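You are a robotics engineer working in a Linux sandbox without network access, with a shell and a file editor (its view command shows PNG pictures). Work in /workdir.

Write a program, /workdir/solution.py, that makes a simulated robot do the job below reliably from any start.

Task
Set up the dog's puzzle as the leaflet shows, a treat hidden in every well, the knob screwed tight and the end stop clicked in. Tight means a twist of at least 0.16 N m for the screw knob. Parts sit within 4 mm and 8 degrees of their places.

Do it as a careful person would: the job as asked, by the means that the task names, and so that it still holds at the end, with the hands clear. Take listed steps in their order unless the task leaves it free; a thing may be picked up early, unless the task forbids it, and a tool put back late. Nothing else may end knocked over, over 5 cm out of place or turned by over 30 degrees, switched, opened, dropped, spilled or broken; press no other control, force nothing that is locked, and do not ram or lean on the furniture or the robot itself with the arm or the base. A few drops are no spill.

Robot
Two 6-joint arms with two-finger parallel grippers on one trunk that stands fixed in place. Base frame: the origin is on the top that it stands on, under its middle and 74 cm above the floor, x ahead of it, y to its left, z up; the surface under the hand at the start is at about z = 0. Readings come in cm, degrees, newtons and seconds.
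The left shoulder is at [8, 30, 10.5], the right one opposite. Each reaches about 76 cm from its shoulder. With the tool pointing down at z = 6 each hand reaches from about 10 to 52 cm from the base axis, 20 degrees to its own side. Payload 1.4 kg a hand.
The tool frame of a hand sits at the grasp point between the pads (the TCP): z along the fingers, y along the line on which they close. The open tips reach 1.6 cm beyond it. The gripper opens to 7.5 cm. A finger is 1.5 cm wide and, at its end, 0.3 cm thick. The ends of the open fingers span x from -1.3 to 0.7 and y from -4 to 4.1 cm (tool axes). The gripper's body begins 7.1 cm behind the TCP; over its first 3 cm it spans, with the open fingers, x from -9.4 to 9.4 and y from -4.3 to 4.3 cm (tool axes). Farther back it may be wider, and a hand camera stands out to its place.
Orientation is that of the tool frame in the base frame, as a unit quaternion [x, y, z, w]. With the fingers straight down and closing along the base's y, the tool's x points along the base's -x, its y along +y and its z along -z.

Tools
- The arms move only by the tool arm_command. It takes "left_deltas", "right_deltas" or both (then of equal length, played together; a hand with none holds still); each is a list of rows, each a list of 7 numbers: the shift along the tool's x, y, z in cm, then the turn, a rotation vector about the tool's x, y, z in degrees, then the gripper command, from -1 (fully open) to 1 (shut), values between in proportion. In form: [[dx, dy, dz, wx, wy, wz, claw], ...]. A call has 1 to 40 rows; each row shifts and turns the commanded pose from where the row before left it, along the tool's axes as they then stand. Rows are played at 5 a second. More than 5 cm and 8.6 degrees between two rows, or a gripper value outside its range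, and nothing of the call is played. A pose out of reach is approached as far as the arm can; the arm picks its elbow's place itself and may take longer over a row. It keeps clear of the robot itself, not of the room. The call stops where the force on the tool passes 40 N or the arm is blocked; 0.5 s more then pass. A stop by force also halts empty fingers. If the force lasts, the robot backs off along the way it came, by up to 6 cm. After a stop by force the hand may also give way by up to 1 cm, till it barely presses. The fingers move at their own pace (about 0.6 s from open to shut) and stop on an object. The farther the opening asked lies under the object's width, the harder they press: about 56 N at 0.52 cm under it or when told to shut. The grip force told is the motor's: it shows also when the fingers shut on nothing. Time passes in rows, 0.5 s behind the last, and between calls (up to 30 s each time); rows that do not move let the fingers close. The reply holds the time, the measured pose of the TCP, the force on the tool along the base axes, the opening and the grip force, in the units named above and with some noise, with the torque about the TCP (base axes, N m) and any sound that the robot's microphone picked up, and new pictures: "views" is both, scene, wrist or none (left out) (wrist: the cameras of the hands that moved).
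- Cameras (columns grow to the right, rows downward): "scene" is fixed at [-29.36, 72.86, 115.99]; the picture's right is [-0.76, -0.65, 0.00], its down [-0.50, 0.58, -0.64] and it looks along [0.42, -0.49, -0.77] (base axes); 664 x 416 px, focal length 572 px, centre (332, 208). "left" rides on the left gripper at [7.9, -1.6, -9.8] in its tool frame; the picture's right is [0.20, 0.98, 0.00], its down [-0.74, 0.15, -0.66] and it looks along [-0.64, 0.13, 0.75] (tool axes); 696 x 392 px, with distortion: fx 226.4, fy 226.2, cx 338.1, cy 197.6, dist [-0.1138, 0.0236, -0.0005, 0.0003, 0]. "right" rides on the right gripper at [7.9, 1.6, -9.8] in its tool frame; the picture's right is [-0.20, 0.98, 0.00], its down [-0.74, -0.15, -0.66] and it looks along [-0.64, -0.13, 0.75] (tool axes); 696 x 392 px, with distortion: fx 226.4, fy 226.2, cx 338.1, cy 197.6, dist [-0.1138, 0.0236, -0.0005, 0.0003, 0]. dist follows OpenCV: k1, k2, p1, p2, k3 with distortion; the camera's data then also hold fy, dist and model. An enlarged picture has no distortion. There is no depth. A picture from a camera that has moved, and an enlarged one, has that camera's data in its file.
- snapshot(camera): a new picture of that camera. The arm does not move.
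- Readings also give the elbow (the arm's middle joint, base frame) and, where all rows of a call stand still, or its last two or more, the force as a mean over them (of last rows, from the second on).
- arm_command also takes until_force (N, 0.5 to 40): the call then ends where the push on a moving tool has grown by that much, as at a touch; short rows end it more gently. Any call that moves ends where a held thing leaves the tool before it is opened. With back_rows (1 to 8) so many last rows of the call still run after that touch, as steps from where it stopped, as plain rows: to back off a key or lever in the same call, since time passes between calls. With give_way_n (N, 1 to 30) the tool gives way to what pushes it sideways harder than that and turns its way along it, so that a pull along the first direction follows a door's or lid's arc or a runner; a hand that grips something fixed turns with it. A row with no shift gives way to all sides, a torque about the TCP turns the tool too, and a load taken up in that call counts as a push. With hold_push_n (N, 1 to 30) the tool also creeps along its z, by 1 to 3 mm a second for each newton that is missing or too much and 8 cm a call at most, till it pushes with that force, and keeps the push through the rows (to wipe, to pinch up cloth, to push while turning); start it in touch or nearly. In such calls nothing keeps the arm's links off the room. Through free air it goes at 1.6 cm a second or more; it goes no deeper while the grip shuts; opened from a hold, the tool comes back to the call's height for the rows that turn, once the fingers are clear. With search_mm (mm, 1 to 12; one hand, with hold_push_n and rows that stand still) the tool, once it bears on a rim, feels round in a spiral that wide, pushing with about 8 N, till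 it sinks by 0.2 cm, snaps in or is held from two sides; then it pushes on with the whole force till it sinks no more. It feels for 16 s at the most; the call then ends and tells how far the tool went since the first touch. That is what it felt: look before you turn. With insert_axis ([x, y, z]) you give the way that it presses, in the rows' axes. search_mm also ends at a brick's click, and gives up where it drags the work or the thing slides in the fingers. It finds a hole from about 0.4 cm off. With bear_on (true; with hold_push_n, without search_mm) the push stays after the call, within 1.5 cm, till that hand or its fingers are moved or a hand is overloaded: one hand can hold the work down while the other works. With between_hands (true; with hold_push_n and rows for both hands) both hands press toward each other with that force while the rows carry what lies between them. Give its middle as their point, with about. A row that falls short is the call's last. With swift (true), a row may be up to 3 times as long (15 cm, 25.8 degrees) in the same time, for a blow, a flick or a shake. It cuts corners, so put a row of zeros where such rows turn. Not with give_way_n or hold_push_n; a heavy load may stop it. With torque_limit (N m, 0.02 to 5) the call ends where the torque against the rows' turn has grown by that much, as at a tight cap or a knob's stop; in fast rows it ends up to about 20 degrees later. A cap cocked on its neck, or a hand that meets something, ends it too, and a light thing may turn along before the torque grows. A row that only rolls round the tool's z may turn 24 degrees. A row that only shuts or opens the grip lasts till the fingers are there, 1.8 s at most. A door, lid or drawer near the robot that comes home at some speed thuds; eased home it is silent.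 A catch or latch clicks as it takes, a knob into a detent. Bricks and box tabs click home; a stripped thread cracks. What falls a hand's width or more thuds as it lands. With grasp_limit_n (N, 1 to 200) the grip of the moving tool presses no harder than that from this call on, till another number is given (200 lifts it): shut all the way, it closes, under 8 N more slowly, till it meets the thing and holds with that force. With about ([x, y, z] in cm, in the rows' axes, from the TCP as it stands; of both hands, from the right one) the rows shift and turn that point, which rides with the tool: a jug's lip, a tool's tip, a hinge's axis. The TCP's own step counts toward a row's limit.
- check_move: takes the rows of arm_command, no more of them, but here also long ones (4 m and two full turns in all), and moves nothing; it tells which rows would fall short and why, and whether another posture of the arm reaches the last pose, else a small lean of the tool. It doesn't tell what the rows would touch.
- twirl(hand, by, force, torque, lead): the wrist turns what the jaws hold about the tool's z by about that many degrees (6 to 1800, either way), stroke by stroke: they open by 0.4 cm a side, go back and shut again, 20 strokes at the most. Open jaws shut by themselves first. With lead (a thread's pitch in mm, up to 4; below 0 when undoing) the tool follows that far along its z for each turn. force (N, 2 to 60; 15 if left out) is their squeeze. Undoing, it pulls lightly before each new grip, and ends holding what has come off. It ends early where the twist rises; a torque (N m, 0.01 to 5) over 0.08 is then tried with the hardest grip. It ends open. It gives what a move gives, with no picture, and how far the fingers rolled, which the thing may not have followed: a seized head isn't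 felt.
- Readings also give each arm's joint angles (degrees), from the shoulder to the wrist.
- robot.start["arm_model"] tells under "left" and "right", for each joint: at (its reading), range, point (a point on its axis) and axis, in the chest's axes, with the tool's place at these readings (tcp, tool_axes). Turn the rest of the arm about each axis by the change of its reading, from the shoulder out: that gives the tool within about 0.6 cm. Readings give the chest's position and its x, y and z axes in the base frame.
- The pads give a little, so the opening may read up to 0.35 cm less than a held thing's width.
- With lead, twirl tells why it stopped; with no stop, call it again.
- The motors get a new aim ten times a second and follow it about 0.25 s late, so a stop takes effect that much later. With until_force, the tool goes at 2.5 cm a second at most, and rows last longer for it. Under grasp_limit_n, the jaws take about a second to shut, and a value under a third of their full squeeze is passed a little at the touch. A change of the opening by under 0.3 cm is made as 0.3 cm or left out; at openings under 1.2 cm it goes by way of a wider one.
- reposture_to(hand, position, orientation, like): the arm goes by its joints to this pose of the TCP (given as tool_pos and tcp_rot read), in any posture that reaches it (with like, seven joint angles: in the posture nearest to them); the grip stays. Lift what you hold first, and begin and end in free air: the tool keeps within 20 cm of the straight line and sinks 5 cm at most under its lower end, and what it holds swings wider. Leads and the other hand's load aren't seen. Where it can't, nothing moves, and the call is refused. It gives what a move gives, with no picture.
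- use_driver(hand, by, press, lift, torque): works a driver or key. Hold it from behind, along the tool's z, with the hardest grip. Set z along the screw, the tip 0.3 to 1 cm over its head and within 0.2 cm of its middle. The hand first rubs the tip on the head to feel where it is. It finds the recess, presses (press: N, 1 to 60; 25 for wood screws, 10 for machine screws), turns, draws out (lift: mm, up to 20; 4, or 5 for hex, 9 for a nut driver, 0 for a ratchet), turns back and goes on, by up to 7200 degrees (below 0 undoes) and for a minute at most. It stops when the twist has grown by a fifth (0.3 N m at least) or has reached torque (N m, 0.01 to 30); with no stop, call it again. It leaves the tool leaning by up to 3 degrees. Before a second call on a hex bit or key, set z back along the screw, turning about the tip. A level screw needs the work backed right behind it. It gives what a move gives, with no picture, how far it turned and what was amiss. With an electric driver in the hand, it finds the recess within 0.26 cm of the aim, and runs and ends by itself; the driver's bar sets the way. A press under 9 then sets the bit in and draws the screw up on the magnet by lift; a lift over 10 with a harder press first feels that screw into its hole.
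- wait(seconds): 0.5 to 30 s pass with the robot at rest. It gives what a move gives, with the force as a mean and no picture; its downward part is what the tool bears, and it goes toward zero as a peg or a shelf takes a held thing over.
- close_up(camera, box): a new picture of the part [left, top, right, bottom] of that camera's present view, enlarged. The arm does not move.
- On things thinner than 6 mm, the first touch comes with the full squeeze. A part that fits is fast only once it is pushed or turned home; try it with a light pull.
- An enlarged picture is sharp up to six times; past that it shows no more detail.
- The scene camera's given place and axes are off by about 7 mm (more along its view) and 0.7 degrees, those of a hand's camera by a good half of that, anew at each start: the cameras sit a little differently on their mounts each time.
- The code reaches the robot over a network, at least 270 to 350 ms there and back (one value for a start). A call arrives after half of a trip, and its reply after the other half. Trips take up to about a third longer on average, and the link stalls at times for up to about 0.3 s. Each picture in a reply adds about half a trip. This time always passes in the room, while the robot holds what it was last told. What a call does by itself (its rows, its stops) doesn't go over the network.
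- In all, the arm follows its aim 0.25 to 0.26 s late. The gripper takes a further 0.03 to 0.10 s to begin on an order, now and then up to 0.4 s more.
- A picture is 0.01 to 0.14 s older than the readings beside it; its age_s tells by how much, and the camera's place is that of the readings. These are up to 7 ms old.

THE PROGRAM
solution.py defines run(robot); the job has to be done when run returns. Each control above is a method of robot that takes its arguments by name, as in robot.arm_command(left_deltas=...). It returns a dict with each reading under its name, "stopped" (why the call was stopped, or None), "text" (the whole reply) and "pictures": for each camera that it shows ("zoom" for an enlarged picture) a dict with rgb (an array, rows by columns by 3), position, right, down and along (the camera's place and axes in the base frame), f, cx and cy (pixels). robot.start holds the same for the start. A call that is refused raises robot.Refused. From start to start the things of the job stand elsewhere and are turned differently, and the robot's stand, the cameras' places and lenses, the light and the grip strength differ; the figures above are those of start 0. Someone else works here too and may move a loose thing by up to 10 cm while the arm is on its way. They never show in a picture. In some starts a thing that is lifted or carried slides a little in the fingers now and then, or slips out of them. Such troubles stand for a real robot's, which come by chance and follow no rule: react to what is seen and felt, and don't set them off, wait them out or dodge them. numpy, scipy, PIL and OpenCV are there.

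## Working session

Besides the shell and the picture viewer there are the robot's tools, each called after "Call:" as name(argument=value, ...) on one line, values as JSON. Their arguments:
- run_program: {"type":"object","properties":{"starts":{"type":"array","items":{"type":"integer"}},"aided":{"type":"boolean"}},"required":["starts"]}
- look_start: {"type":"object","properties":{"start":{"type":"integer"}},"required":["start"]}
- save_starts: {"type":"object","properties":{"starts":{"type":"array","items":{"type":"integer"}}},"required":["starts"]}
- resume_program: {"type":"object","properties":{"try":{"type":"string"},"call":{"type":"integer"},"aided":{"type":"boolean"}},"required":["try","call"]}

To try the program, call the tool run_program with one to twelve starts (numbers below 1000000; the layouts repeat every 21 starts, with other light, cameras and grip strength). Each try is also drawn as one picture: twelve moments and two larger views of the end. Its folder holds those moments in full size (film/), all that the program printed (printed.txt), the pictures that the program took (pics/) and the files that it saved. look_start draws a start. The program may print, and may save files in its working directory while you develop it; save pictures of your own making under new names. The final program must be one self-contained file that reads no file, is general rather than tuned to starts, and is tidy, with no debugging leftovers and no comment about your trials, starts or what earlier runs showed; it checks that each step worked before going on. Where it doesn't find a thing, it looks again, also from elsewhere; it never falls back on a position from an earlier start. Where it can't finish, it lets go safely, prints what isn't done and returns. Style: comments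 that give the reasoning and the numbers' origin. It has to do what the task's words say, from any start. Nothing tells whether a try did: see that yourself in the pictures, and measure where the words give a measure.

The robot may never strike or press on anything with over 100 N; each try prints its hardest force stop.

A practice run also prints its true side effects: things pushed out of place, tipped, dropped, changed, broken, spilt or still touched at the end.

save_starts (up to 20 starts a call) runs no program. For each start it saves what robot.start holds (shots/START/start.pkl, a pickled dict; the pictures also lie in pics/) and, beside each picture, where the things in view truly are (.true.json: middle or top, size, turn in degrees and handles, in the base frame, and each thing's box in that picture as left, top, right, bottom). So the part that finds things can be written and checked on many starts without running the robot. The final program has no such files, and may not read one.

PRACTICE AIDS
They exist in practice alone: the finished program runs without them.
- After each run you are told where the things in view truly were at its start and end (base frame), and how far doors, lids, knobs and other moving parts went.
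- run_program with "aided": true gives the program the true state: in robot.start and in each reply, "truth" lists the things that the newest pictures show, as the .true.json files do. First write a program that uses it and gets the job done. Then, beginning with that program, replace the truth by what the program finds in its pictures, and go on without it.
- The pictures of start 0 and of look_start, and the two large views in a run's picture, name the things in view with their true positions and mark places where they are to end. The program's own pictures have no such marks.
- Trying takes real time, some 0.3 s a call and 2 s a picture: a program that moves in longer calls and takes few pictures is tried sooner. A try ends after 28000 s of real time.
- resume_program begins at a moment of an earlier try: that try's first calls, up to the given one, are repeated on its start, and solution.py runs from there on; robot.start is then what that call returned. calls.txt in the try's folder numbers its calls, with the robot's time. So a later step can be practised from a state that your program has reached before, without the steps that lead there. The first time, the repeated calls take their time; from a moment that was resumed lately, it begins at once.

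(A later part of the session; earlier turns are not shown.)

```bash
cd /workdir && cat exp/pitch.py && cat tools/build.sh tools/build_resume.sh && cat src/b_parts.py
```

```text
# ---- development only: treats are let down off the well's middle, so that an end catches the rim ----
_lo = likeliest_offset; _k = {'n': 0}
def likeliest_offset(misses, weights):
    arm = _ST['job'].planner.active
    if arm.held.part is TREAT and not misses:
        _k['n'] += 1
        return np.array([(0.5, -0.5, 0.65, -0.65, 0.42, -0.42, 0.6, -0.55)[(_k['n'] - 1) % 8], 0])
    return _lo(misses, weights)
#!/bin/bash
# build.sh [experiment file]: concatenates the sources (and recorder + experiment) into solution.py
cd /workdir
if [ -z "$1" ]; then cat src/*.py > solution.py; else cat src/*.py exp/rec.py "$@" > solution.py; fi
python3 -m py_compile solution.py
#!/bin/bash
# build_resume.sh RUN CALL
cd /workdir
PYTHONPATH=tools:tmp:$PYTHONPATH python3 - $1 $2 <<'P'
from rerun import *
import io,base64,zlib
job=job_at(sys.argv[1],int(sys.argv[2]))
for a in job.arms:
    a.lens.rgb=a.lens.rgb[:2,:2]; a.reply={k:v for k,v in a.reply.items() if k not in('pictures','truth')}; a.lens.__dict__.pop('free',None)
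b=io.BytesIO(); P(b).dump(job)
open('/workdir/tmp/jobdata.py','w').write('_JOB=%r\n'%base64.b64encode(zlib.compress(b.getvalue())).decode())
P
tools/build.sh exp/trace.py tmp/jobdata.py exp/resume.py; ls -la solution.py


# ---------------------------------------------------------------------------
# The puzzle's measures, from fitting these shapes to close-ups (good to about 0.03 cm).
# The board's frame lies on the table under its middle, x toward the channel's open end;
# a part's frame lies under its foot.
# ---------------------------------------------------------------------------

TOP = 3.3
WELL_RADIUS, WELL_FLOOR = 2.09, 1.25
POST = np.array([-9.8, 0.0])
SHOULDER, POST_TIP, PITCH = 6.62, 7.9, 0.125
CHANNEL_Y, RAIL_TOP, LIP_TOP, CHANNEL_MOUTH = -4.7, 4.2, 4.6, 15.6
DISC_WELLS = [POST + 4.7 * rz(a)[:2, 0] for a in (90, 210, 330)]
RING_WELLS = {c: np.array([3.0 + 6.3 * i, 5.2]) for i, c in enumerate(('red', 'green', 'yellow'))}
SLIDE_WELLS = [np.array([4.0, CHANNEL_Y]), np.array([9.45, CHANNEL_Y])]
WELLS = DISC_WELLS + SLIDE_WELLS + list(RING_WELLS.values())
STOP_HOLE = np.array([14.25, CHANNEL_Y])
SMALL_HOLE = 5.5 * rz(30)[:2, 0]
PEG_HOLE = POST + SMALL_HOLE

SLAB = block((-19, 19), (-10, 10), (0, TOP))
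FITTINGS = [block((0.4, 1.27), CHANNEL_Y + np.array([-3.4, 3.4]), (TOP, LIP_TOP)),
            turned((0.6, TOP), (0.6, SHOULDER), centre=POST, n=12),
            turned((0.4, SHOULDER), (0.4, POST_TIP), centre=POST, n=12)]
for side in (-1, 1):
    FITTINGS += [block((1.27, 19), CHANNEL_Y + side * np.array([2.58, 3.4]), (TOP, RAIL_TOP)),
                 block((1.27, 12.2), CHANNEL_Y + side * np.array([1.97, 3.4]), (RAIL_TOP, LIP_TOP))]

RACK_TOP, TRAY_FLOOR, TRAY_RIM = 2.0, 0.4, 0.9


def rod(radius, foot, top, bevel=0.0, centre=(0, 0), n=48):
    """A cylinder whose upper edge is rounded by `bevel`."""
    edge = [(radius - bevel * (1 - np.cos(a)), top - bevel * (1 - np.sin(a)))
            for a in np.linspace(0, np.pi / 2, 4 if bevel else 1)]
    return turned((radius, foot), *edge, centre=centre, n=n)


@dataclass(eq=False)
class Part:
    """A kind of loose part."""

    name: str
    colour: str
    pieces: list          # convex pieces, each as its corners
    width: float          # between the pads
    tips: float           # how far above its foot the fingertips hold it
    squeeze: float        # N
    let_go: float = 0.9   # how much the fingers open to leave it
    period: float = 0     # it looks the same after this turn; 0 if it is round
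    flats: float = 0      # it can be gripped at every such turn; 0 if at any
    face: float = 0       # the height of its widest flat face, if that shows a sharp edge
    holes: tuple = ()     # radius, height and centre of each hole's upper rim
    perch: tuple = ()     # the colour of what it may lie on other than the table, and its foot's height there
    tumbles: tuple = ()   # the turns about x at which it can lie after a fall
    rights: float = 0     # let go at this tilt, it falls back on its foot: half of what would tip it
    holds: tuple = ()     # the height and the width of each place where it can be gripped along x

    def __post_init__(self):
        self.corners = np.vstack(self.pieces)
        self.height = self.corners[:, 2].max()
        self.radius = norm(self.corners[:, :2]).max()

    def resting(self, R):
        """Its pose when it is turned by R and touches the plane z = 0."""
        return pose(R, [0, 0, -(self.corners @ R[2]).min()])


# The treat is a biscuit, so it is held with less than the 7 N that dent soft food.
TREAT = Part('treat', 'treat',
             [rod(0.51, 0, 1.35, centre=(x, y), n=20) for x in (-1.185, 1.185) for y in (-0.42, 0.42)]
             + [block((-1.185, 1.185), (-0.55, 0.55), (0, 1.35))],
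             width=1.8, tips=0.6, squeeze=4, let_go=0.4, period=180, flats=180, face=1.35,
             perch=('white', TRAY_FLOOR), tumbles=(90,), rights=27, holds=((0.7, 3.4),))
STOPPERS = {c: Part(c + ' stopper', c,
                    [rod(1.95, 0, 0.6), rod(2.55, 0.62, 1.13), turned((2.3, 1.22), (0.9, 1.73)),
                     rod(0.9, 1.7, 2.73), rod(1.195, 2.73, 3.89, 0.2)],
                    width=2.4, tips=2.3, squeeze=35, face=1.13,
                    tumbles=(117,), rights=37, holds=((3.2, 2.4), (0.9, 5.1))) for c in RING_WELLS}
SLIDES = {c: Part(c + ' slide', c,
                  [block((-2.67, 2.67), (-2.47, 2.47), (0.02, 0.79)), rod(0.89, 0.79, 3.2, 0.2)],
                  width=1.8, tips=1.3, squeeze=35, period=180, face=0.79,
                  tumbles=(125,), rights=45, holds=((0.4, 5.2),)) for c in ('blue', 'orange')}
END_STOP = Part('end stop', 'white', [rod(0.7, 0, 1.05), rod(2.0, 1.05, 1.93), rod(0.9, 1.93, 3.95, 0.2)],
                width=1.8, tips=2.2, squeeze=45, face=1.93, perch=('wood', RACK_TOP - 1.05),
                tumbles=(39, 120), rights=8, holds=((3.0, 1.8), (1.5, 4.0)))
SPACER = Part('spacer ring', 'white', [rod(1.6, 0, 0.5)], width=3.2, tips=0.08, squeeze=25, face=0.5,
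              holes=((0.65, 0.5, (0, 0)),), perch=('wood', RACK_TOP))
DISC = Part('disc', 'teal', [rod(7.58, 0, 1.0, n=96), rod(1.5, 1.0, 2.8)], width=3.0, tips=1.25, squeeze=35,
            period=360, face=1.0, holes=((1.9, 1.0, (0, -4.7)), (0.59, 1.0, SMALL_HOLE), (0.65, 2.8, (0, 0))))
KNOB = Part('screw knob', 'black',
            [np.vstack([turned((1.6, 0), (1.6, 1.73), n=10), turned((0.9, 1.92), (0.1, 2.0), n=10)])],
            width=3.05, tips=0.35, squeeze=15, period=36, flats=36,
            tumbles=(90,), rights=29, holds=((1.0, 3.1),))
PEG = Part('locking peg', 'purple',
           [rod(0.485, 0, 2.52), np.vstack([ring(0.75, 2.52), rod(0.895, 2.66, 4.6, 0.15)])],
           width=1.8, tips=2.9, squeeze=35, tumbles=(90,), rights=3, holds=((3.6, 1.8),))


@dataclass(eq=False)
class Goal:
    """Where a part belongs, in the board's frame."""

    part: Part
    spot: np.ndarray
    foot: float
    rims: tuple           # heights at which its foot can catch on the way down
    name: str = ''
    press: float = 0.3    # how far past its seat it is led; the arm gives about 1 cm to 8 N
    force: float = 0      # N, if it has to be pressed home after that

    def __post_init__(self):
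        self.name = self.name or self.part.name
        self.pose = shift(*self.spot, self.foot)
        self.hover = max(self.rims[0] + 1.5, LIP_TOP + 0.8)
        # A slide is let into the channel's open end; all else goes straight down.
        self.entry = shift(CHANNEL_MOUTH, CHANNEL_Y, TOP) if self.part in SLIDES.values() else self.pose


# In the leaflet's order. It shows the treats lying along the board.
# Deep in a well the fingers would meet its rim, so a treat drops the last 0.45 cm.
# The stoppers sit snug in their wells.
GOALS = [Goal(TREAT, well, WELL_FLOOR, (TOP,), f'treat in well {k + 1}', -0.45) for k, well in enumerate(WELLS)]
GOALS += [Goal(STOPPERS[colour], well, TOP - 0.6, (TOP,), press=2.0, force=15) for colour, well in RING_WELLS.items()]
GOALS += [Goal(part, well, TOP, (RAIL_TOP,)) for part, well in zip(SLIDES.values(), SLIDE_WELLS)]
GOALS += [Goal(END_STOP, STOP_HOLE, TOP - 1.05, (TOP,), force=30),
          Goal(SPACER, POST, TOP, (POST_TIP, SHOULDER)),
          Goal(DISC, POST, TOP + 0.5, (POST_TIP, SHOULDER)),
          Goal(KNOB, POST, SHOULDER, (POST_TIP,)),
          Goal(PEG, PEG_HOLE, TOP - 1.0, (TOP + 1.5, TOP), press=0.8)]


# ---------------------------------------------------------------------------
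# The hand's measures in the tool frame, likewise from pictures.
# ---------------------------------------------------------------------------

TIP, FINGER_FRONT = 1.6, 0.7
PADS = np.array([-0.1, 0, 0.9])   # the middle of the stretch that grips
# A finger is a wedge. Its sections: z, x of the back edge, and thickness at the front.
FINGER = [(TIP, -0.39, 0.28), (0.6, -1.3, 0.456), (-1.13, -2.88, 0.75), (-5.25, -5.4, 2.45), (-6.1, -5.4, 2.45)]


def fingers(gap):
    pieces = []
    for side in (-1, 1):
        cuts = [np.array([[back, 0, z], [back, 0.65 * thick, z], [FINGER_FRONT, 0, z], [FINGER_FRONT, thick, z]])
                for z, back, thick in FINGER]
        pieces += [(np.vstack(pair) + [0, gap / 2, 0]) * [1, side, 1] for pair in zip(cuts, cuts[1:])]
    return pieces


@cache
def finger_edges(gap):
    """Points a millimetre apart on the fingers' long edges."""
    return np.vstack([between(piece[k], piece[k + 4], 0.1) for piece in fingers(gap) for k in range(4)])


def hand_body(gap):
    """The gripper's plate and motor, and the carriages that the fingers ride on."""
    return [block((-9.4, 0.9), (-4.8, 4.8), (-9, -6.9)), turned((3, -9), (3, -16), centre=(-4.4, 0), n=12),
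            *(block((-9.6, 0.9), (side * gap / 2, side * (gap / 2 + 2.7)), (-8, -5.9)) for side in (-1, 1))]


# The mast between the arms: a round foot, a joint, and a pole that leans back by 20 degrees.
# The robot's guard hardly keeps the hands off it, so joint and pole have 0.7 cm added.
MAST = [rod(5.4, 0, 4), rod(4.9, 4, 10.5)]
MAST += [np.vstack([ring(3.3, z + 5, (0.5 - 0.33 * (z - 11), 0)), ring(3.3, z + 5, (-15, 0))])
         for z in range(10, 45, 5)]
# The plates under the mast and the arms, and the strip behind the mast, where no hand can work;
# each as its middle and half its size.
FOOTPRINT = [((0, 0), (5.4, 5.4)), ((4.8, 30), (3.6, 10)), ((4.8, -30), (3.6, 10)), ((-15, 0), (10, 30))]
```

```bash
cd /workdir && sed -n 318,362p src/g_job.py && cat src/c_vision.py
```

```text
        arm.held = None
        self.rise(arm, max(thing.pose[2, 3] + thing.part.height + 1.5, 6))
        return thing

    def set_down(self, arm, P):
        self.go(arm, arm.solve(self.tool_for(arm, P, P[2, 3] + 1.5), 1), rest=2)
        try:
            self.check_hold(arm, inv(self.world.board) @ P)
        except Setback:
            if arm.gap < 1:   # otherwise it is still there, only hard to make out
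                raise
        self.align(arm, self.tool_for(arm, P, P[2, 3] + 0.8), 0.3)
        self.sink(arm, P, P[2, 3] - 0.2)
        self.world.loose.append(self.release(arm))

    def put_aside(self, arm):
        """Set the held part down on a bare spot of the table, tilted if the hand holds it so."""
        self.rise(arm, 5.8)
        thing = Thing(arm.held.part, self.held_pose(arm))
        R = (inv(thing.footing) @ thing.pose)[:3, :3] if thing.fallen else np.eye(3)
        for spot in self.planner.free_spots(thing, [arm]):
            cost, P = self.planner.resting_place(arm, thing, inv(arm.held.pose), arm.gap + 1, R, [spot])
            if cost < np.inf:
                return self.set_down(arm, P)
        self.let_down(arm)

    def let_down(self, arm):
        """With no bare spot to be had, lower the held part onto whatever is beneath it."""
        P = self.held_pose(arm)
        self.sink(arm, P, P[2, 3] - self.world.heights().room(apply(P, arm.held.part.corners), 0))
        self.world.loose.append(self.release(arm))

    def sink(self, arm, P, foot):
        """Lower the held part over the pose P toward a height; the height that its foot reaches.
        The arm gives about 1 cm to 8 N, so whatever is in the way is only pressed lightly."""
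        self.follow(arm, arm.line(self.tool_for(arm, P, foot), 0.3), free=False)
        return self.held_pose(arm)[2, 3]

    # Fitting

    def pass_rim(self, arm, P, rim, misses, press):
        """Get the held part's foot past a rim. The holes have no chamfer, so where it catches it is
        lifted and tried a little to the side. `misses` gathers those tries, in the board's axes."""
        axes = self.world.board[:2, :2]
        weights = [0.2, 1] if arm.held.part in SLIDES.values() else [1, 1]

# ---------------------------------------------------------------------------
# Seeing: colours, outlines, and fitting a shape's pose to a picture's edges.
# ---------------------------------------------------------------------------

# Each colour as log(R/G), log(B/G) and log(G), all relative to the table top,
# which takes out a camera's gain and cast; then how far it scatters along its
# hue's ray, across it and in brightness.
COLOURS = {
    'table': (0.00, 0.00, -0.05, 0.07, 0.07, 0.30),
    'white': (0.16, -0.13, 0.30, 0.07, 0.06, 0.20),
    'black': (0.10, -0.07, -1.30, 0.12, 0.10, 0.35),
    'wood': (0.32, -0.39, 0.00, 0.10, 0.06, 0.45),
    'shade': (0.43, -0.53, -0.75, 0.08, 0.06, 0.35),
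    'treat': (0.60, -0.68, -0.45, 0.11, 0.06, 0.40),
    'orange': (0.78, -1.07, -0.35, 0.20, 0.08, 0.45),
    'yellow': (0.36, -1.20, 0.00, 0.28, 0.08, 0.45),
    'red': (1.08, -0.18, -0.85, 0.22, 0.09, 0.50),
    'green': (-0.55, -0.55, -0.30, 0.18, 0.08, 0.45),
    'teal': (-0.68, -0.11, -0.20, 0.20, 0.07, 0.45),
    'blue': (-0.41, 0.43, -0.60, 0.13, 0.08, 0.45),
    'purple': (0.44, 0.57, -0.90, 0.16, 0.09, 0.50),
}
GREY = (0.16, -0.16, -0.30, 0.06, 0.05, 0.22)   # white in the shade


class View:
    """A picture with its camera. `told` is the camera's pose as the robot gives it, `pose` the
    best estimate; `blocked` are the pieces (camera frame) of the hand that stand in the way."""

    def __init__(self, picture, white=None):
        self.rgb = picture['rgb'].astype(np.float32)
        self.size = np.array(self.rgb.shape[1::-1])
        self.focal = np.array([picture['f'], picture.get('fy', picture['f'])])
        self.centre = np.array([picture['cx'], picture['cy']]) - 0.5
        self.dist = np.array(picture.get('dist', np.zeros(5)), float)
        axes = np.array([picture['right'], picture['down'], picture['along']], float).T
        self.told = pose(Rotation.from_matrix(axes).as_matrix(), picture['position'])
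        self.pose = self.told
        self.white = self.table_colour() if white is None else white
        self.zoom = self.focal[0] / 226
        self.arm = None
        self.blocked = []
        self.sunk = None   # tells which points (base frame) the board hides

    def pixels(self, P):
        """Pixels of points in the camera's frame; far outside for points behind it."""
        z = np.maximum(P[..., 2], 1e-3)
        x, y = np.clip(P[..., 0] / z, -9, 9), np.clip(P[..., 1] / z, -9, 9)
        k1, k2, p1, p2, _ = self.dist
        r = x * x + y * y
        gain = 1 + r * (k1 + r * k2)
        xy = np.stack([x * gain + 2 * p1 * x * y + p2 * (r + 2 * x * x),
                       y * gain + 2 * p2 * x * y + p1 * (r + 2 * y * y)], -1)
        return xy * self.focal + self.centre

    def project(self, P):
        return self.pixels(apply(inv(self.pose), P))

    def rays(self, uv):
        """Directions in the camera's frame, with z = 1."""
        uv = np.asarray(uv, float)
        ray = np.concatenate([(uv - self.centre) / self.focal, np.ones(uv.shape[:-1] + (1,))], -1)
        for _ in range(25 if self.dist.any() else 0):
            ray[..., :2] += 0.8 * (uv - self.pixels(ray)) / self.focal
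        return ray

    def at_height(self, uv, z):
        d = self.rays(uv) @ self.pose[:3, :3].T
        return self.pose[:3, 3] + d * ((z - self.pose[2, 3]) / np.minimum(d[..., 2:], -1e-3))

    def shows(self, uv, margin=3):
        return ((uv >= margin) & (uv <= self.size - 1 - margin)).all(-1)

    @staticmethod
    def read(image, uv):
        uv = uv.astype(np.float32)
        flat = uv.reshape(-1, uv.shape[-2], 2)
        out = cv2.remap(image, flat, None, cv2.INTER_LINEAR, borderMode=cv2.BORDER_REPLICATE)
        return out.reshape(uv.shape[:-1] + image.shape[2:])

    def table_colour(self):
        """The bluish half of the brighter pixels where the table should be."""
        x, y = np.meshgrid(np.arange(0, 55.0), np.arange(-60, 60.0))
        uv = self.project(np.c_[x.ravel(), y.ravel(), np.zeros(x.size)])
        uv = uv[self.shows(uv)].astype(int)
        rgb = self.rgb[uv[:, 1], uv[:, 0]] + 4
        rgb = rgb[rgb[:, 1] > np.percentile(rgb[:, 1], 30)]
        blueness = rgb[:, 2] / rgb[:, 0]
        return np.median(rgb[blueness >= np.percentile(blueness, 55)], 0)

    @property
    @lru_cache(maxsize=2)   # they take up 15 MB a picture
    def maps(self):
        """How well each pixel goes with each colour (0 to 1); 'dark' is falling log brightness."""
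        log = np.log((cv2.GaussianBlur(self.rgb, (0, 0), 0.7) + 4) / self.white.astype(np.float32))
        a, b, g = log[..., 0] - log[..., 1], log[..., 2] - log[..., 1], log[..., 1]

        def score(ca, cb, cg, along, across, bright):
            ua, ub = map(float, unit(np.array([ca + 1e-6, cb])))
            d = ((((a - ca) * ua + (b - cb) * ub) / along) ** 2
                 + (((a - ca) * ub - (b - cb) * ua) / across) ** 2 + ((g - cg) / bright) ** 2)
            return (1 + d / 8) ** -4

        scores, grey = {name: score(*colour) for name, colour in COLOURS.items()}, score(*GREY)
        total = sum(scores.values()) + 1e-5
        maps = {name: one / total for name, one in scores.items()}
        maps['pale'] = (scores['white'] + grey) / (total + grey)
        maps['wood'] += maps.pop('shade')
        maps['warm'] = maps['orange'] + maps['treat']
        maps['bright'] = 1.5 * g + 0.5 * (a + b)
        maps['dark'] = -maps['bright']
        return maps

    @cached_property
    def free(self):
        """The pixels that the hand leaves free, worked out for every third one."""
        grid = np.stack(np.meshgrid(*(np.arange(1.0, n, 3) for n in self.size)), -1)
        hidden = covered(self.rays(grid.reshape(-1, 2)), self.blocked, 0.015).reshape(grid.shape[:2])
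        return cv2.resize(hidden.astype(np.uint8), tuple(self.size), interpolation=cv2.INTER_NEAREST) == 0

    def sees(self, P, margin=3):
        """Which of these points (base frame) are in the picture and not behind the hand."""
        uv = self.project(P)
        u, v = np.moveaxis(np.clip(uv, 0, self.size - 1).astype(int), -1, 0)
        return self.shows(uv, margin) & self.free[v, u]


def flat(P):
    return P[:, :2] / np.maximum(P[:, 2:], 0.05)


def hull(P):
    """Indices of the corners that outline a convex piece (camera frame), anticlockwise."""
    return cv2.convexHull(flat(P).astype(np.float32), returnPoints=False).ravel()


def covered(points, pieces, margin=0.0):
    """Which points appear within the outline of one of the pieces (all in the camera's frame)."""
    xy, out = flat(points), np.zeros(len(points), bool)
    for piece in pieces:
        if piece[:, 2].max() < 0.5:
            continue
        corners = flat(piece)[hull(piece)]
        if len(corners) > 2:
            along = unit(np.roll(corners, -1, 0) - corners)
            normal = np.c_[along[:, 1], -along[:, 0]]
            out |= ((xy @ normal.T - (corners * normal).sum(1)).max(1) < margin)
    return out


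class Edges:
    """Samples on a shape's edges: each has a point, a direction along the edge, one that
    leads out of its colour, and that colour's name. A wall mirrors the ground and may lose its
    colour, so at the edges of a wall any step in the picture counts."""

    def __init__(self, point=(), along=(), out=(), colour=(), wall=False):
        self.point, self.along, self.out = (np.reshape(a, (-1, 3)) for a in (point, along, out))
        self.colour = np.broadcast_to(np.asarray(colour, 'U8'), len(self.point))
        self.wall = np.broadcast_to(wall, len(self.point))

    def __add__(self, other):
        return Edges(*(np.concatenate([a, b]) for a, b in zip(vars(self).values(), vars(other).values())))

    def __getitem__(self, keep):
        return Edges(*(a[keep] for a in vars(self).values()))

    def __len__(self):
        return len(self.point)


def circle_edges(radius, z, centre, colour, n=40):
    out = ring(1.0, 0.0, n=n)
    return Edges(ring(radius, z, centre, n), np.cross([0, 0, 1.0], out), out, colour)


def line_edges(a, b, out, colour, step=0.6):
    a, b = np.array(a, float), np.array(b, float)
    n = max(int(norm(b - a) / step), 1)
    points = a + (b - a) * ((np.arange(n) + 0.5) / n)[:, None]
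    return Edges(points, np.tile(unit(b - a), (n, 1)), np.tile(out, (n, 1)), colour)


def outline(pieces, T, colour, step=0.2):
    """The silhouette of a solid made of convex pieces, with T its pose in the camera's frame."""
    seen = [apply(T, piece) for piece in pieces]
    eye = inv(T)[:3, 3]
    edges = Edges()
    for i, piece in enumerate(pieces):
        corners = piece[hull(seen[i])]
        sides = np.roll(corners, -1, 0) - corners
        ends = np.cumsum(norm(sides))
        s = np.arange(step / 2, ends[-1], step)
        k = np.searchsorted(ends, s)
        along = unit(sides[k])
        points = corners[k] + sides[k] - along * (ends[k] - s)[:, None]
        found = Edges(points, along, unit(np.cross(along, points - eye)), colour)
        edges = edges + found[~covered(apply(T, points), seen[:i] + seen[i + 1:], 0.002)]
    return edges


def edge_pixels(view, edges, T):
    """Where the samples fall in the picture, and the edges' outward normals there."""
    uv = view.pixels(apply(T, edges.point))
    along = unit(view.pixels(apply(T, edges.point + 0.01 * edges.along)) - uv)
    normal = np.c_[along[:, 1], -along[:, 0]]
    out = view.pixels(apply(T, edges.point + 0.01 * edges.out)) - uv
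    return uv, normal * np.where((out * normal).sum(1) < 0, -1, 1)[:, None]


def find_edges(view, edges, uv, normal, reach):
    """How far along each normal the edge really lies (pixels), and whether there is one.

    The colour map says which edge it is; the peak of the plain RGB gradient beside it says
    where, since a threshold on blurred colours would lie off the true edge."""
    t = np.arange(-reach - 4, reach + 4.1, 0.5)
    line = uv[:, None] + normal[:, None] * t[None, :, None]
    side = np.c_[normal[:, 1], -normal[:, 0]][:, None]
    rgb = sum(view.read(view.rgb, line + k * side) for k in (-1, 0, 1)) / 3
    slope, drop = np.zeros((2, *line.shape[:2]))
    slope[:, 2:-2] = norm(rgb[:, 4:] - rgb[:, :-4] + rgb[:, 3:-1] - rgb[:, 1:-3])
    for name in np.unique(edges.colour):
        member = view.read(view.maps[name], line[edges.colour == name])
        drop[edges.colour == name, 6:-6] = np.minimum(member[:, :-12] - member[:, 12:], 1)
    drop[edges.wall] = 0.7 + 0.3 * drop[edges.wall]
    peak = (slope >= np.roll(slope, 1, 1)) & (slope > np.roll(slope, -1, 1))
    peak &= (drop > 0.25) & (slope > 8) & (np.abs(t) <= reach)
    score = peak * drop * np.sqrt(slope) * np.exp(-0.7 * (t / reach) ** 2)
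    k, rows = np.clip(score.argmax(1), 1, len(t) - 2), np.arange(len(uv))
    a, b, c = slope[rows, k - 1], slope[rows, k], slope[rows, k + 1]
    offset = t[k] + 0.25 * (a - c) / np.minimum(a - 2 * b + c, -1e-6)
    good = score[rows, k] > 0
    return np.where(good, offset, 0.0), good


def pixel_jacobian(view, points, normal, T):
    """How the samples move along their normals with a small step of the shape."""
    P = apply(T, points)
    uv = view.pixels(P)
    g = np.stack([((view.pixels(P + 1e-3 * T[:3, i]) - uv) * normal).sum(1) for i in range(3)], 1) * 1e3
    return np.c_[g, np.radians(np.cross(points, g))]


@dataclass
class Fit:
    """A shape's pose in the camera's frame."""

    T: np.ndarray
    information: np.ndarray = None  # what the picture alone knows of it, in the shape's frame
    count: int = 0                  # edge samples that the picture bears out
    share: float = 0.0              # their share of
    expected: int = 0               # those that should show


def coarse_pose(view, edges_of, T, prior):
    """Search the prior's range for the pose whose edges part the colours best: ever narrower
    rounds of random poses, each drawn round the best of the round before."""
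    rng = np.random.default_rng(0)
    mean, cov, precision = np.zeros(6), prior * 1.5, np.linalg.inv(prior)
    for width, count in ((5, 2500), (4, 800), (3, 500), (2, 400)):
        at = T @ from_step(mean)
        edges = edges_of(at)
        edges = edges[view.shows(view.pixels(apply(at, edges.point)), -20)]
        edges = edges[rng.permutation(len(edges))[:200]]
        if len(edges) < 8:
            break
        normal = edge_pixels(view, edges, at)[1] * width * view.zoom ** 0.5
        steps = rng.multivariate_normal(mean, cov, count)
        R = Rotation.from_rotvec(steps[:, 3:], degrees=True).as_matrix()
        uv = view.pixels(apply(T, edges.point @ R.transpose(0, 2, 1) + steps[:, None, :3]))
        def step_in(image, k):
            return view.read(image, uv[:, k] - normal[k]) - view.read(image, uv[:, k] + normal[k])

        drop = np.zeros(uv.shape[:2], np.float32)
        for name in np.unique(edges.colour):
            drop[:, edges.colour == name] = step_in(view.maps[name], edges.colour == name)
        if edges.wall.any():
            drop[:, edges.wall] = 0.8 * np.tanh(norm(step_in(view.rgb, edges.wall)) / 30)
        score = (np.clip(drop, -0.5, 1) * view.shows(uv, 0)).mean(1)
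        score -= 0.002 * ((steps @ precision) * steps).sum(1)
        best = steps[np.argsort(-score)[:20]]
        mean = best[0]
        cov = 0.5 * np.cov(best.T) + 0.03 * cov
    return T @ from_step(mean)


def fit_pose(view, edges_of, T0, prior, T=None, reaches=(8, 5, 3, 2)):
    """Robust least squares on the edges, held to T0 by the covariance `prior`."""
    T = T0 if T is None else T
    precision = np.linalg.inv(prior)
    fit = Fit(T)
    for reach in reaches:
        edges = edges_of(T)
        edges = edges[view.shows(view.pixels(apply(T, edges.point)), 5)]
        if len(edges) < 8:
            return Fit(T)
        uv, normal = edge_pixels(view, edges, T)
        offset, good = find_edges(view, edges, uv, normal, reach)
        target = uv + normal * offset[:, None]
        # Neighbouring samples share their errors, so together they count as 40 of 0.5 px.
        worth = min(1.0, 40 / len(edges)) / 0.5 ** 2
        for _ in range(4):
            miss = ((target - view.pixels(apply(T, edges.point))) * normal).sum(1)
            weight = worth * good / (1 + (miss / (0.3 * reach)) ** 2) ** 2
            J = pixel_jacobian(view, edges.point, normal, T)
            information = J.T @ (J * weight[:, None])
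            pull = J.T @ (weight * miss) - precision @ to_step(inv(T0) @ T)
            T = T @ from_step(np.linalg.solve(information + precision, pull))
        near = good & (np.abs(miss) < view.zoom ** 0.5)
        fit = Fit(T, information, int(near.sum()), float(near.mean()), len(edges))
    return fit


def part_edges(view, part, T, gap=None):
    """The edges of a part that the hand doesn't hide; `gap` is the opening that holds it."""
    # The table is black, too, in deep shade; it is still brighter than a black part.
    # A sheen gives orange the treats' colour.
    colour = {'black': 'dark', 'orange': 'warm', 'white': 'pale'}.get(part.colour, part.colour)
    edges = outline(part.pieces, T, colour, part.radius / 16)
    eye = inv(T)[:3, 3]
    if part.face and eye[2] > part.height:
        # The walls under its main face that are turned to the camera have an upper edge too.
        faces = [piece[np.isclose(piece[:, 2], part.face)] for piece in part.pieces
                 if np.isclose(piece[:, 2].max(), part.face)]
        taller = [apply(T, piece) for piece in part.pieces if piece[:, 2].max() > part.face + 0.01]
        crease = outline(faces, T, colour, part.radius / 16)
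        edges += crease[(crease.out[:, 2] < 0) & ~covered(apply(T, crease.point), taller, 0.01)]
        edges.wall = (edges.point[:, 2] < part.face + 0.01) & (edges.out[:, 2] < 0.02)
        # The two edges of a wall that shows less than 6 pixels high can't be told apart.
        high = -edges.out[:, 2] * min(part.face, 1.0) * view.focal[0] / norm(eye)
        edges = edges[~(edges.wall & (high > 1.5) & (high < 6))]
        edges.wall = edges.wall | (part is SPACER)   # it is steel, and mirrors on all sides
    for radius, z, centre in part.holes if eye[2] > part.height else ():
        # Over a hole's near rim one sees what lies beneath, under its far rim its darker wall.
        rim = circle_edges(radius, z, centre, part.colour, int(20 * radius) + 12)
        rim.out = -rim.out
        through = (((eye - rim.point) * rim.out).sum(1) < 0) & (radius > z)
        rim.colour = np.where(through, part.colour, 'bright')
        taller = [apply(T, piece) for piece in part.pieces if piece[:, 2].max() > z]
        edges = edges + rim[~covered(apply(T, rim.point), taller, 0.01)]
    P = apply(T, edges.point)
    hidden = covered(P, view.blocked, 0.008)
    if gap is not None and part.colour != 'black':
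        # What is held shows in front of a finger where the ray passes between the two.
        camera, held = view.mount[:3, 3], apply(view.mount, P)
        at_front = np.clip((camera[0] - FINGER_FRONT) / (camera[0] - held[:, 0]), 0, 1)
        passing = camera[1] + (held[:, 1] - camera[1]) * at_front
        hidden &= np.maximum(np.abs(passing), np.abs(held[:, 1])) > gap / 2 - 0.1
    if view.sunk:
        hidden |= view.sunk(apply(view.pose, P))
    return edges[~hidden]


def sketch(view, part, T, window):
    """A part's silhouette in a window of the picture."""
    rows, columns = window
    mask = np.zeros((rows.stop - rows.start, columns.stop - columns.start), np.uint8)
    shapes = [(piece, 1) for piece in part.pieces]
    shapes += [(ring(0.85 * radius, z, centre, 16), 0) for radius, z, centre in part.holes if radius > z]
    for corners, value in shapes:
        uv = np.clip(view.pixels(apply(T, corners)) - [columns.start, rows.start], -2000, 2000)
        cv2.fillConvexPoly(mask, cv2.convexHull((uv * 8).astype(np.int32)), value, shift=3)
    return mask > 0


def window_round(view, uv, pad):
    low = np.clip(uv.min(0) - pad, 0, view.size - 1).astype(int)
    high = np.clip(uv.max(0) + pad, low + 1, view.size).astype(int)
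    return slice(low[1], high[1]), slice(low[0], high[0])


def filled(view, part, P):
    """How much of a part's silhouette at the pose P has its colour; None if too little shows."""
    if view.sees(apply(P, part.corners)).mean() < 0.6:
        return None
    window = window_round(view, view.project(apply(P, part.corners)), 2)
    drawn = sketch(view, part, inv(view.pose) @ P, window) & view.free[window]
    return view.maps[part.colour][window][drawn].mean() if drawn.any() else None


def grown(view, core, window):
    """Blur mixes a thing's rim into other colours. This is its blob out to where the mix is even,
    and the band round it."""
    rgb = view.rgb[window]
    near, far = (cv2.dilate(core.astype(np.uint8), np.ones((n, n), np.uint8)) > 0 for n in (5, 11))
    inner, outer = (cv2.GaussianBlur(rgb * m, (0, 0), 2.5) / (cv2.GaussianBlur(m, (0, 0), 2.5)[..., None] + 1e-6)
                    for m in (core[..., None].astype(np.float32), (~near)[..., None].astype(np.float32)))
    free = view.free[window]
    return (core | near & (norm(rgb - inner) < norm(rgb - outer))) & free, far & ~near & free


def match_blob(view, part, blob, window, P):
    """Shift a part over the table till its silhouette lies on a blob; its pose and the overlap."""
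    corner = np.array([window[1].start, window[0].start])
    middle = apply(P, part.corners.mean(0))[2]
    want = view.at_height(np.argwhere(blob).mean(0)[::-1] + corner, middle)
    for last in (False, False, True):
        whole = sketch(view, part, inv(view.pose) @ P, window)
        drawn = whole & view.free[window]
        if not drawn.any():
            return P, 0.0
        if not last:
            P = shift(*want - view.at_height(np.argwhere(drawn).mean(0)[::-1] + corner, middle)) @ P
    showing = view.sees(apply(P, part.corners), 0).mean()
    return P, (drawn & blob).sum() / (drawn | blob).sum() * min(1.0, 0.3 + showing)


def measure(view, part, P, prior, gap=None):
    """Fit a part that lies near the pose P (base frame)."""
    edges_of = partial(part_edges, view, part, gap=gap)
    T = inv(view.pose) @ P
    # A wide search can mistake one rim for another, so narrow ones have their say first.
    fit = Fit(T)
    for width in (0, 0.1, 0.35, 1.0):
        start = coarse_pose(view, edges_of, T, prior * width ** 2) if width else T
        fit = max(fit, fit_pose(view, edges_of, T, prior, start, (6, 4, 3, 2)), key=lambda f: f.count * f.share)
        if width and fit.share > 0.88:
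            break
    if fit.count:
        # Its distance is judged by its size, which is known to about 1 %.
        eye = inv(fit.T)[:3, 3]
        doubt = spread(0.01, 0.01, 0.01, 1, 1, 0.3)
        doubt[:3, :3] += np.outer(eye, eye) * 0.01 ** 2
        fit.information = np.linalg.solve(np.eye(6) + fit.information @ doubt, fit.information)
    return fit


def blend(view, fit, P, prior):
    """The likeliest pose given a fit and the belief (P, prior), and how far the two disagree,
    as a squared Mahalanobis distance."""
    miss = to_step(inv(P) @ view.pose @ fit.T)
    pull = np.linalg.solve(np.eye(6) + fit.information @ prior, fit.information @ miss)
    return P @ from_step(prior @ pull), miss @ pull
```

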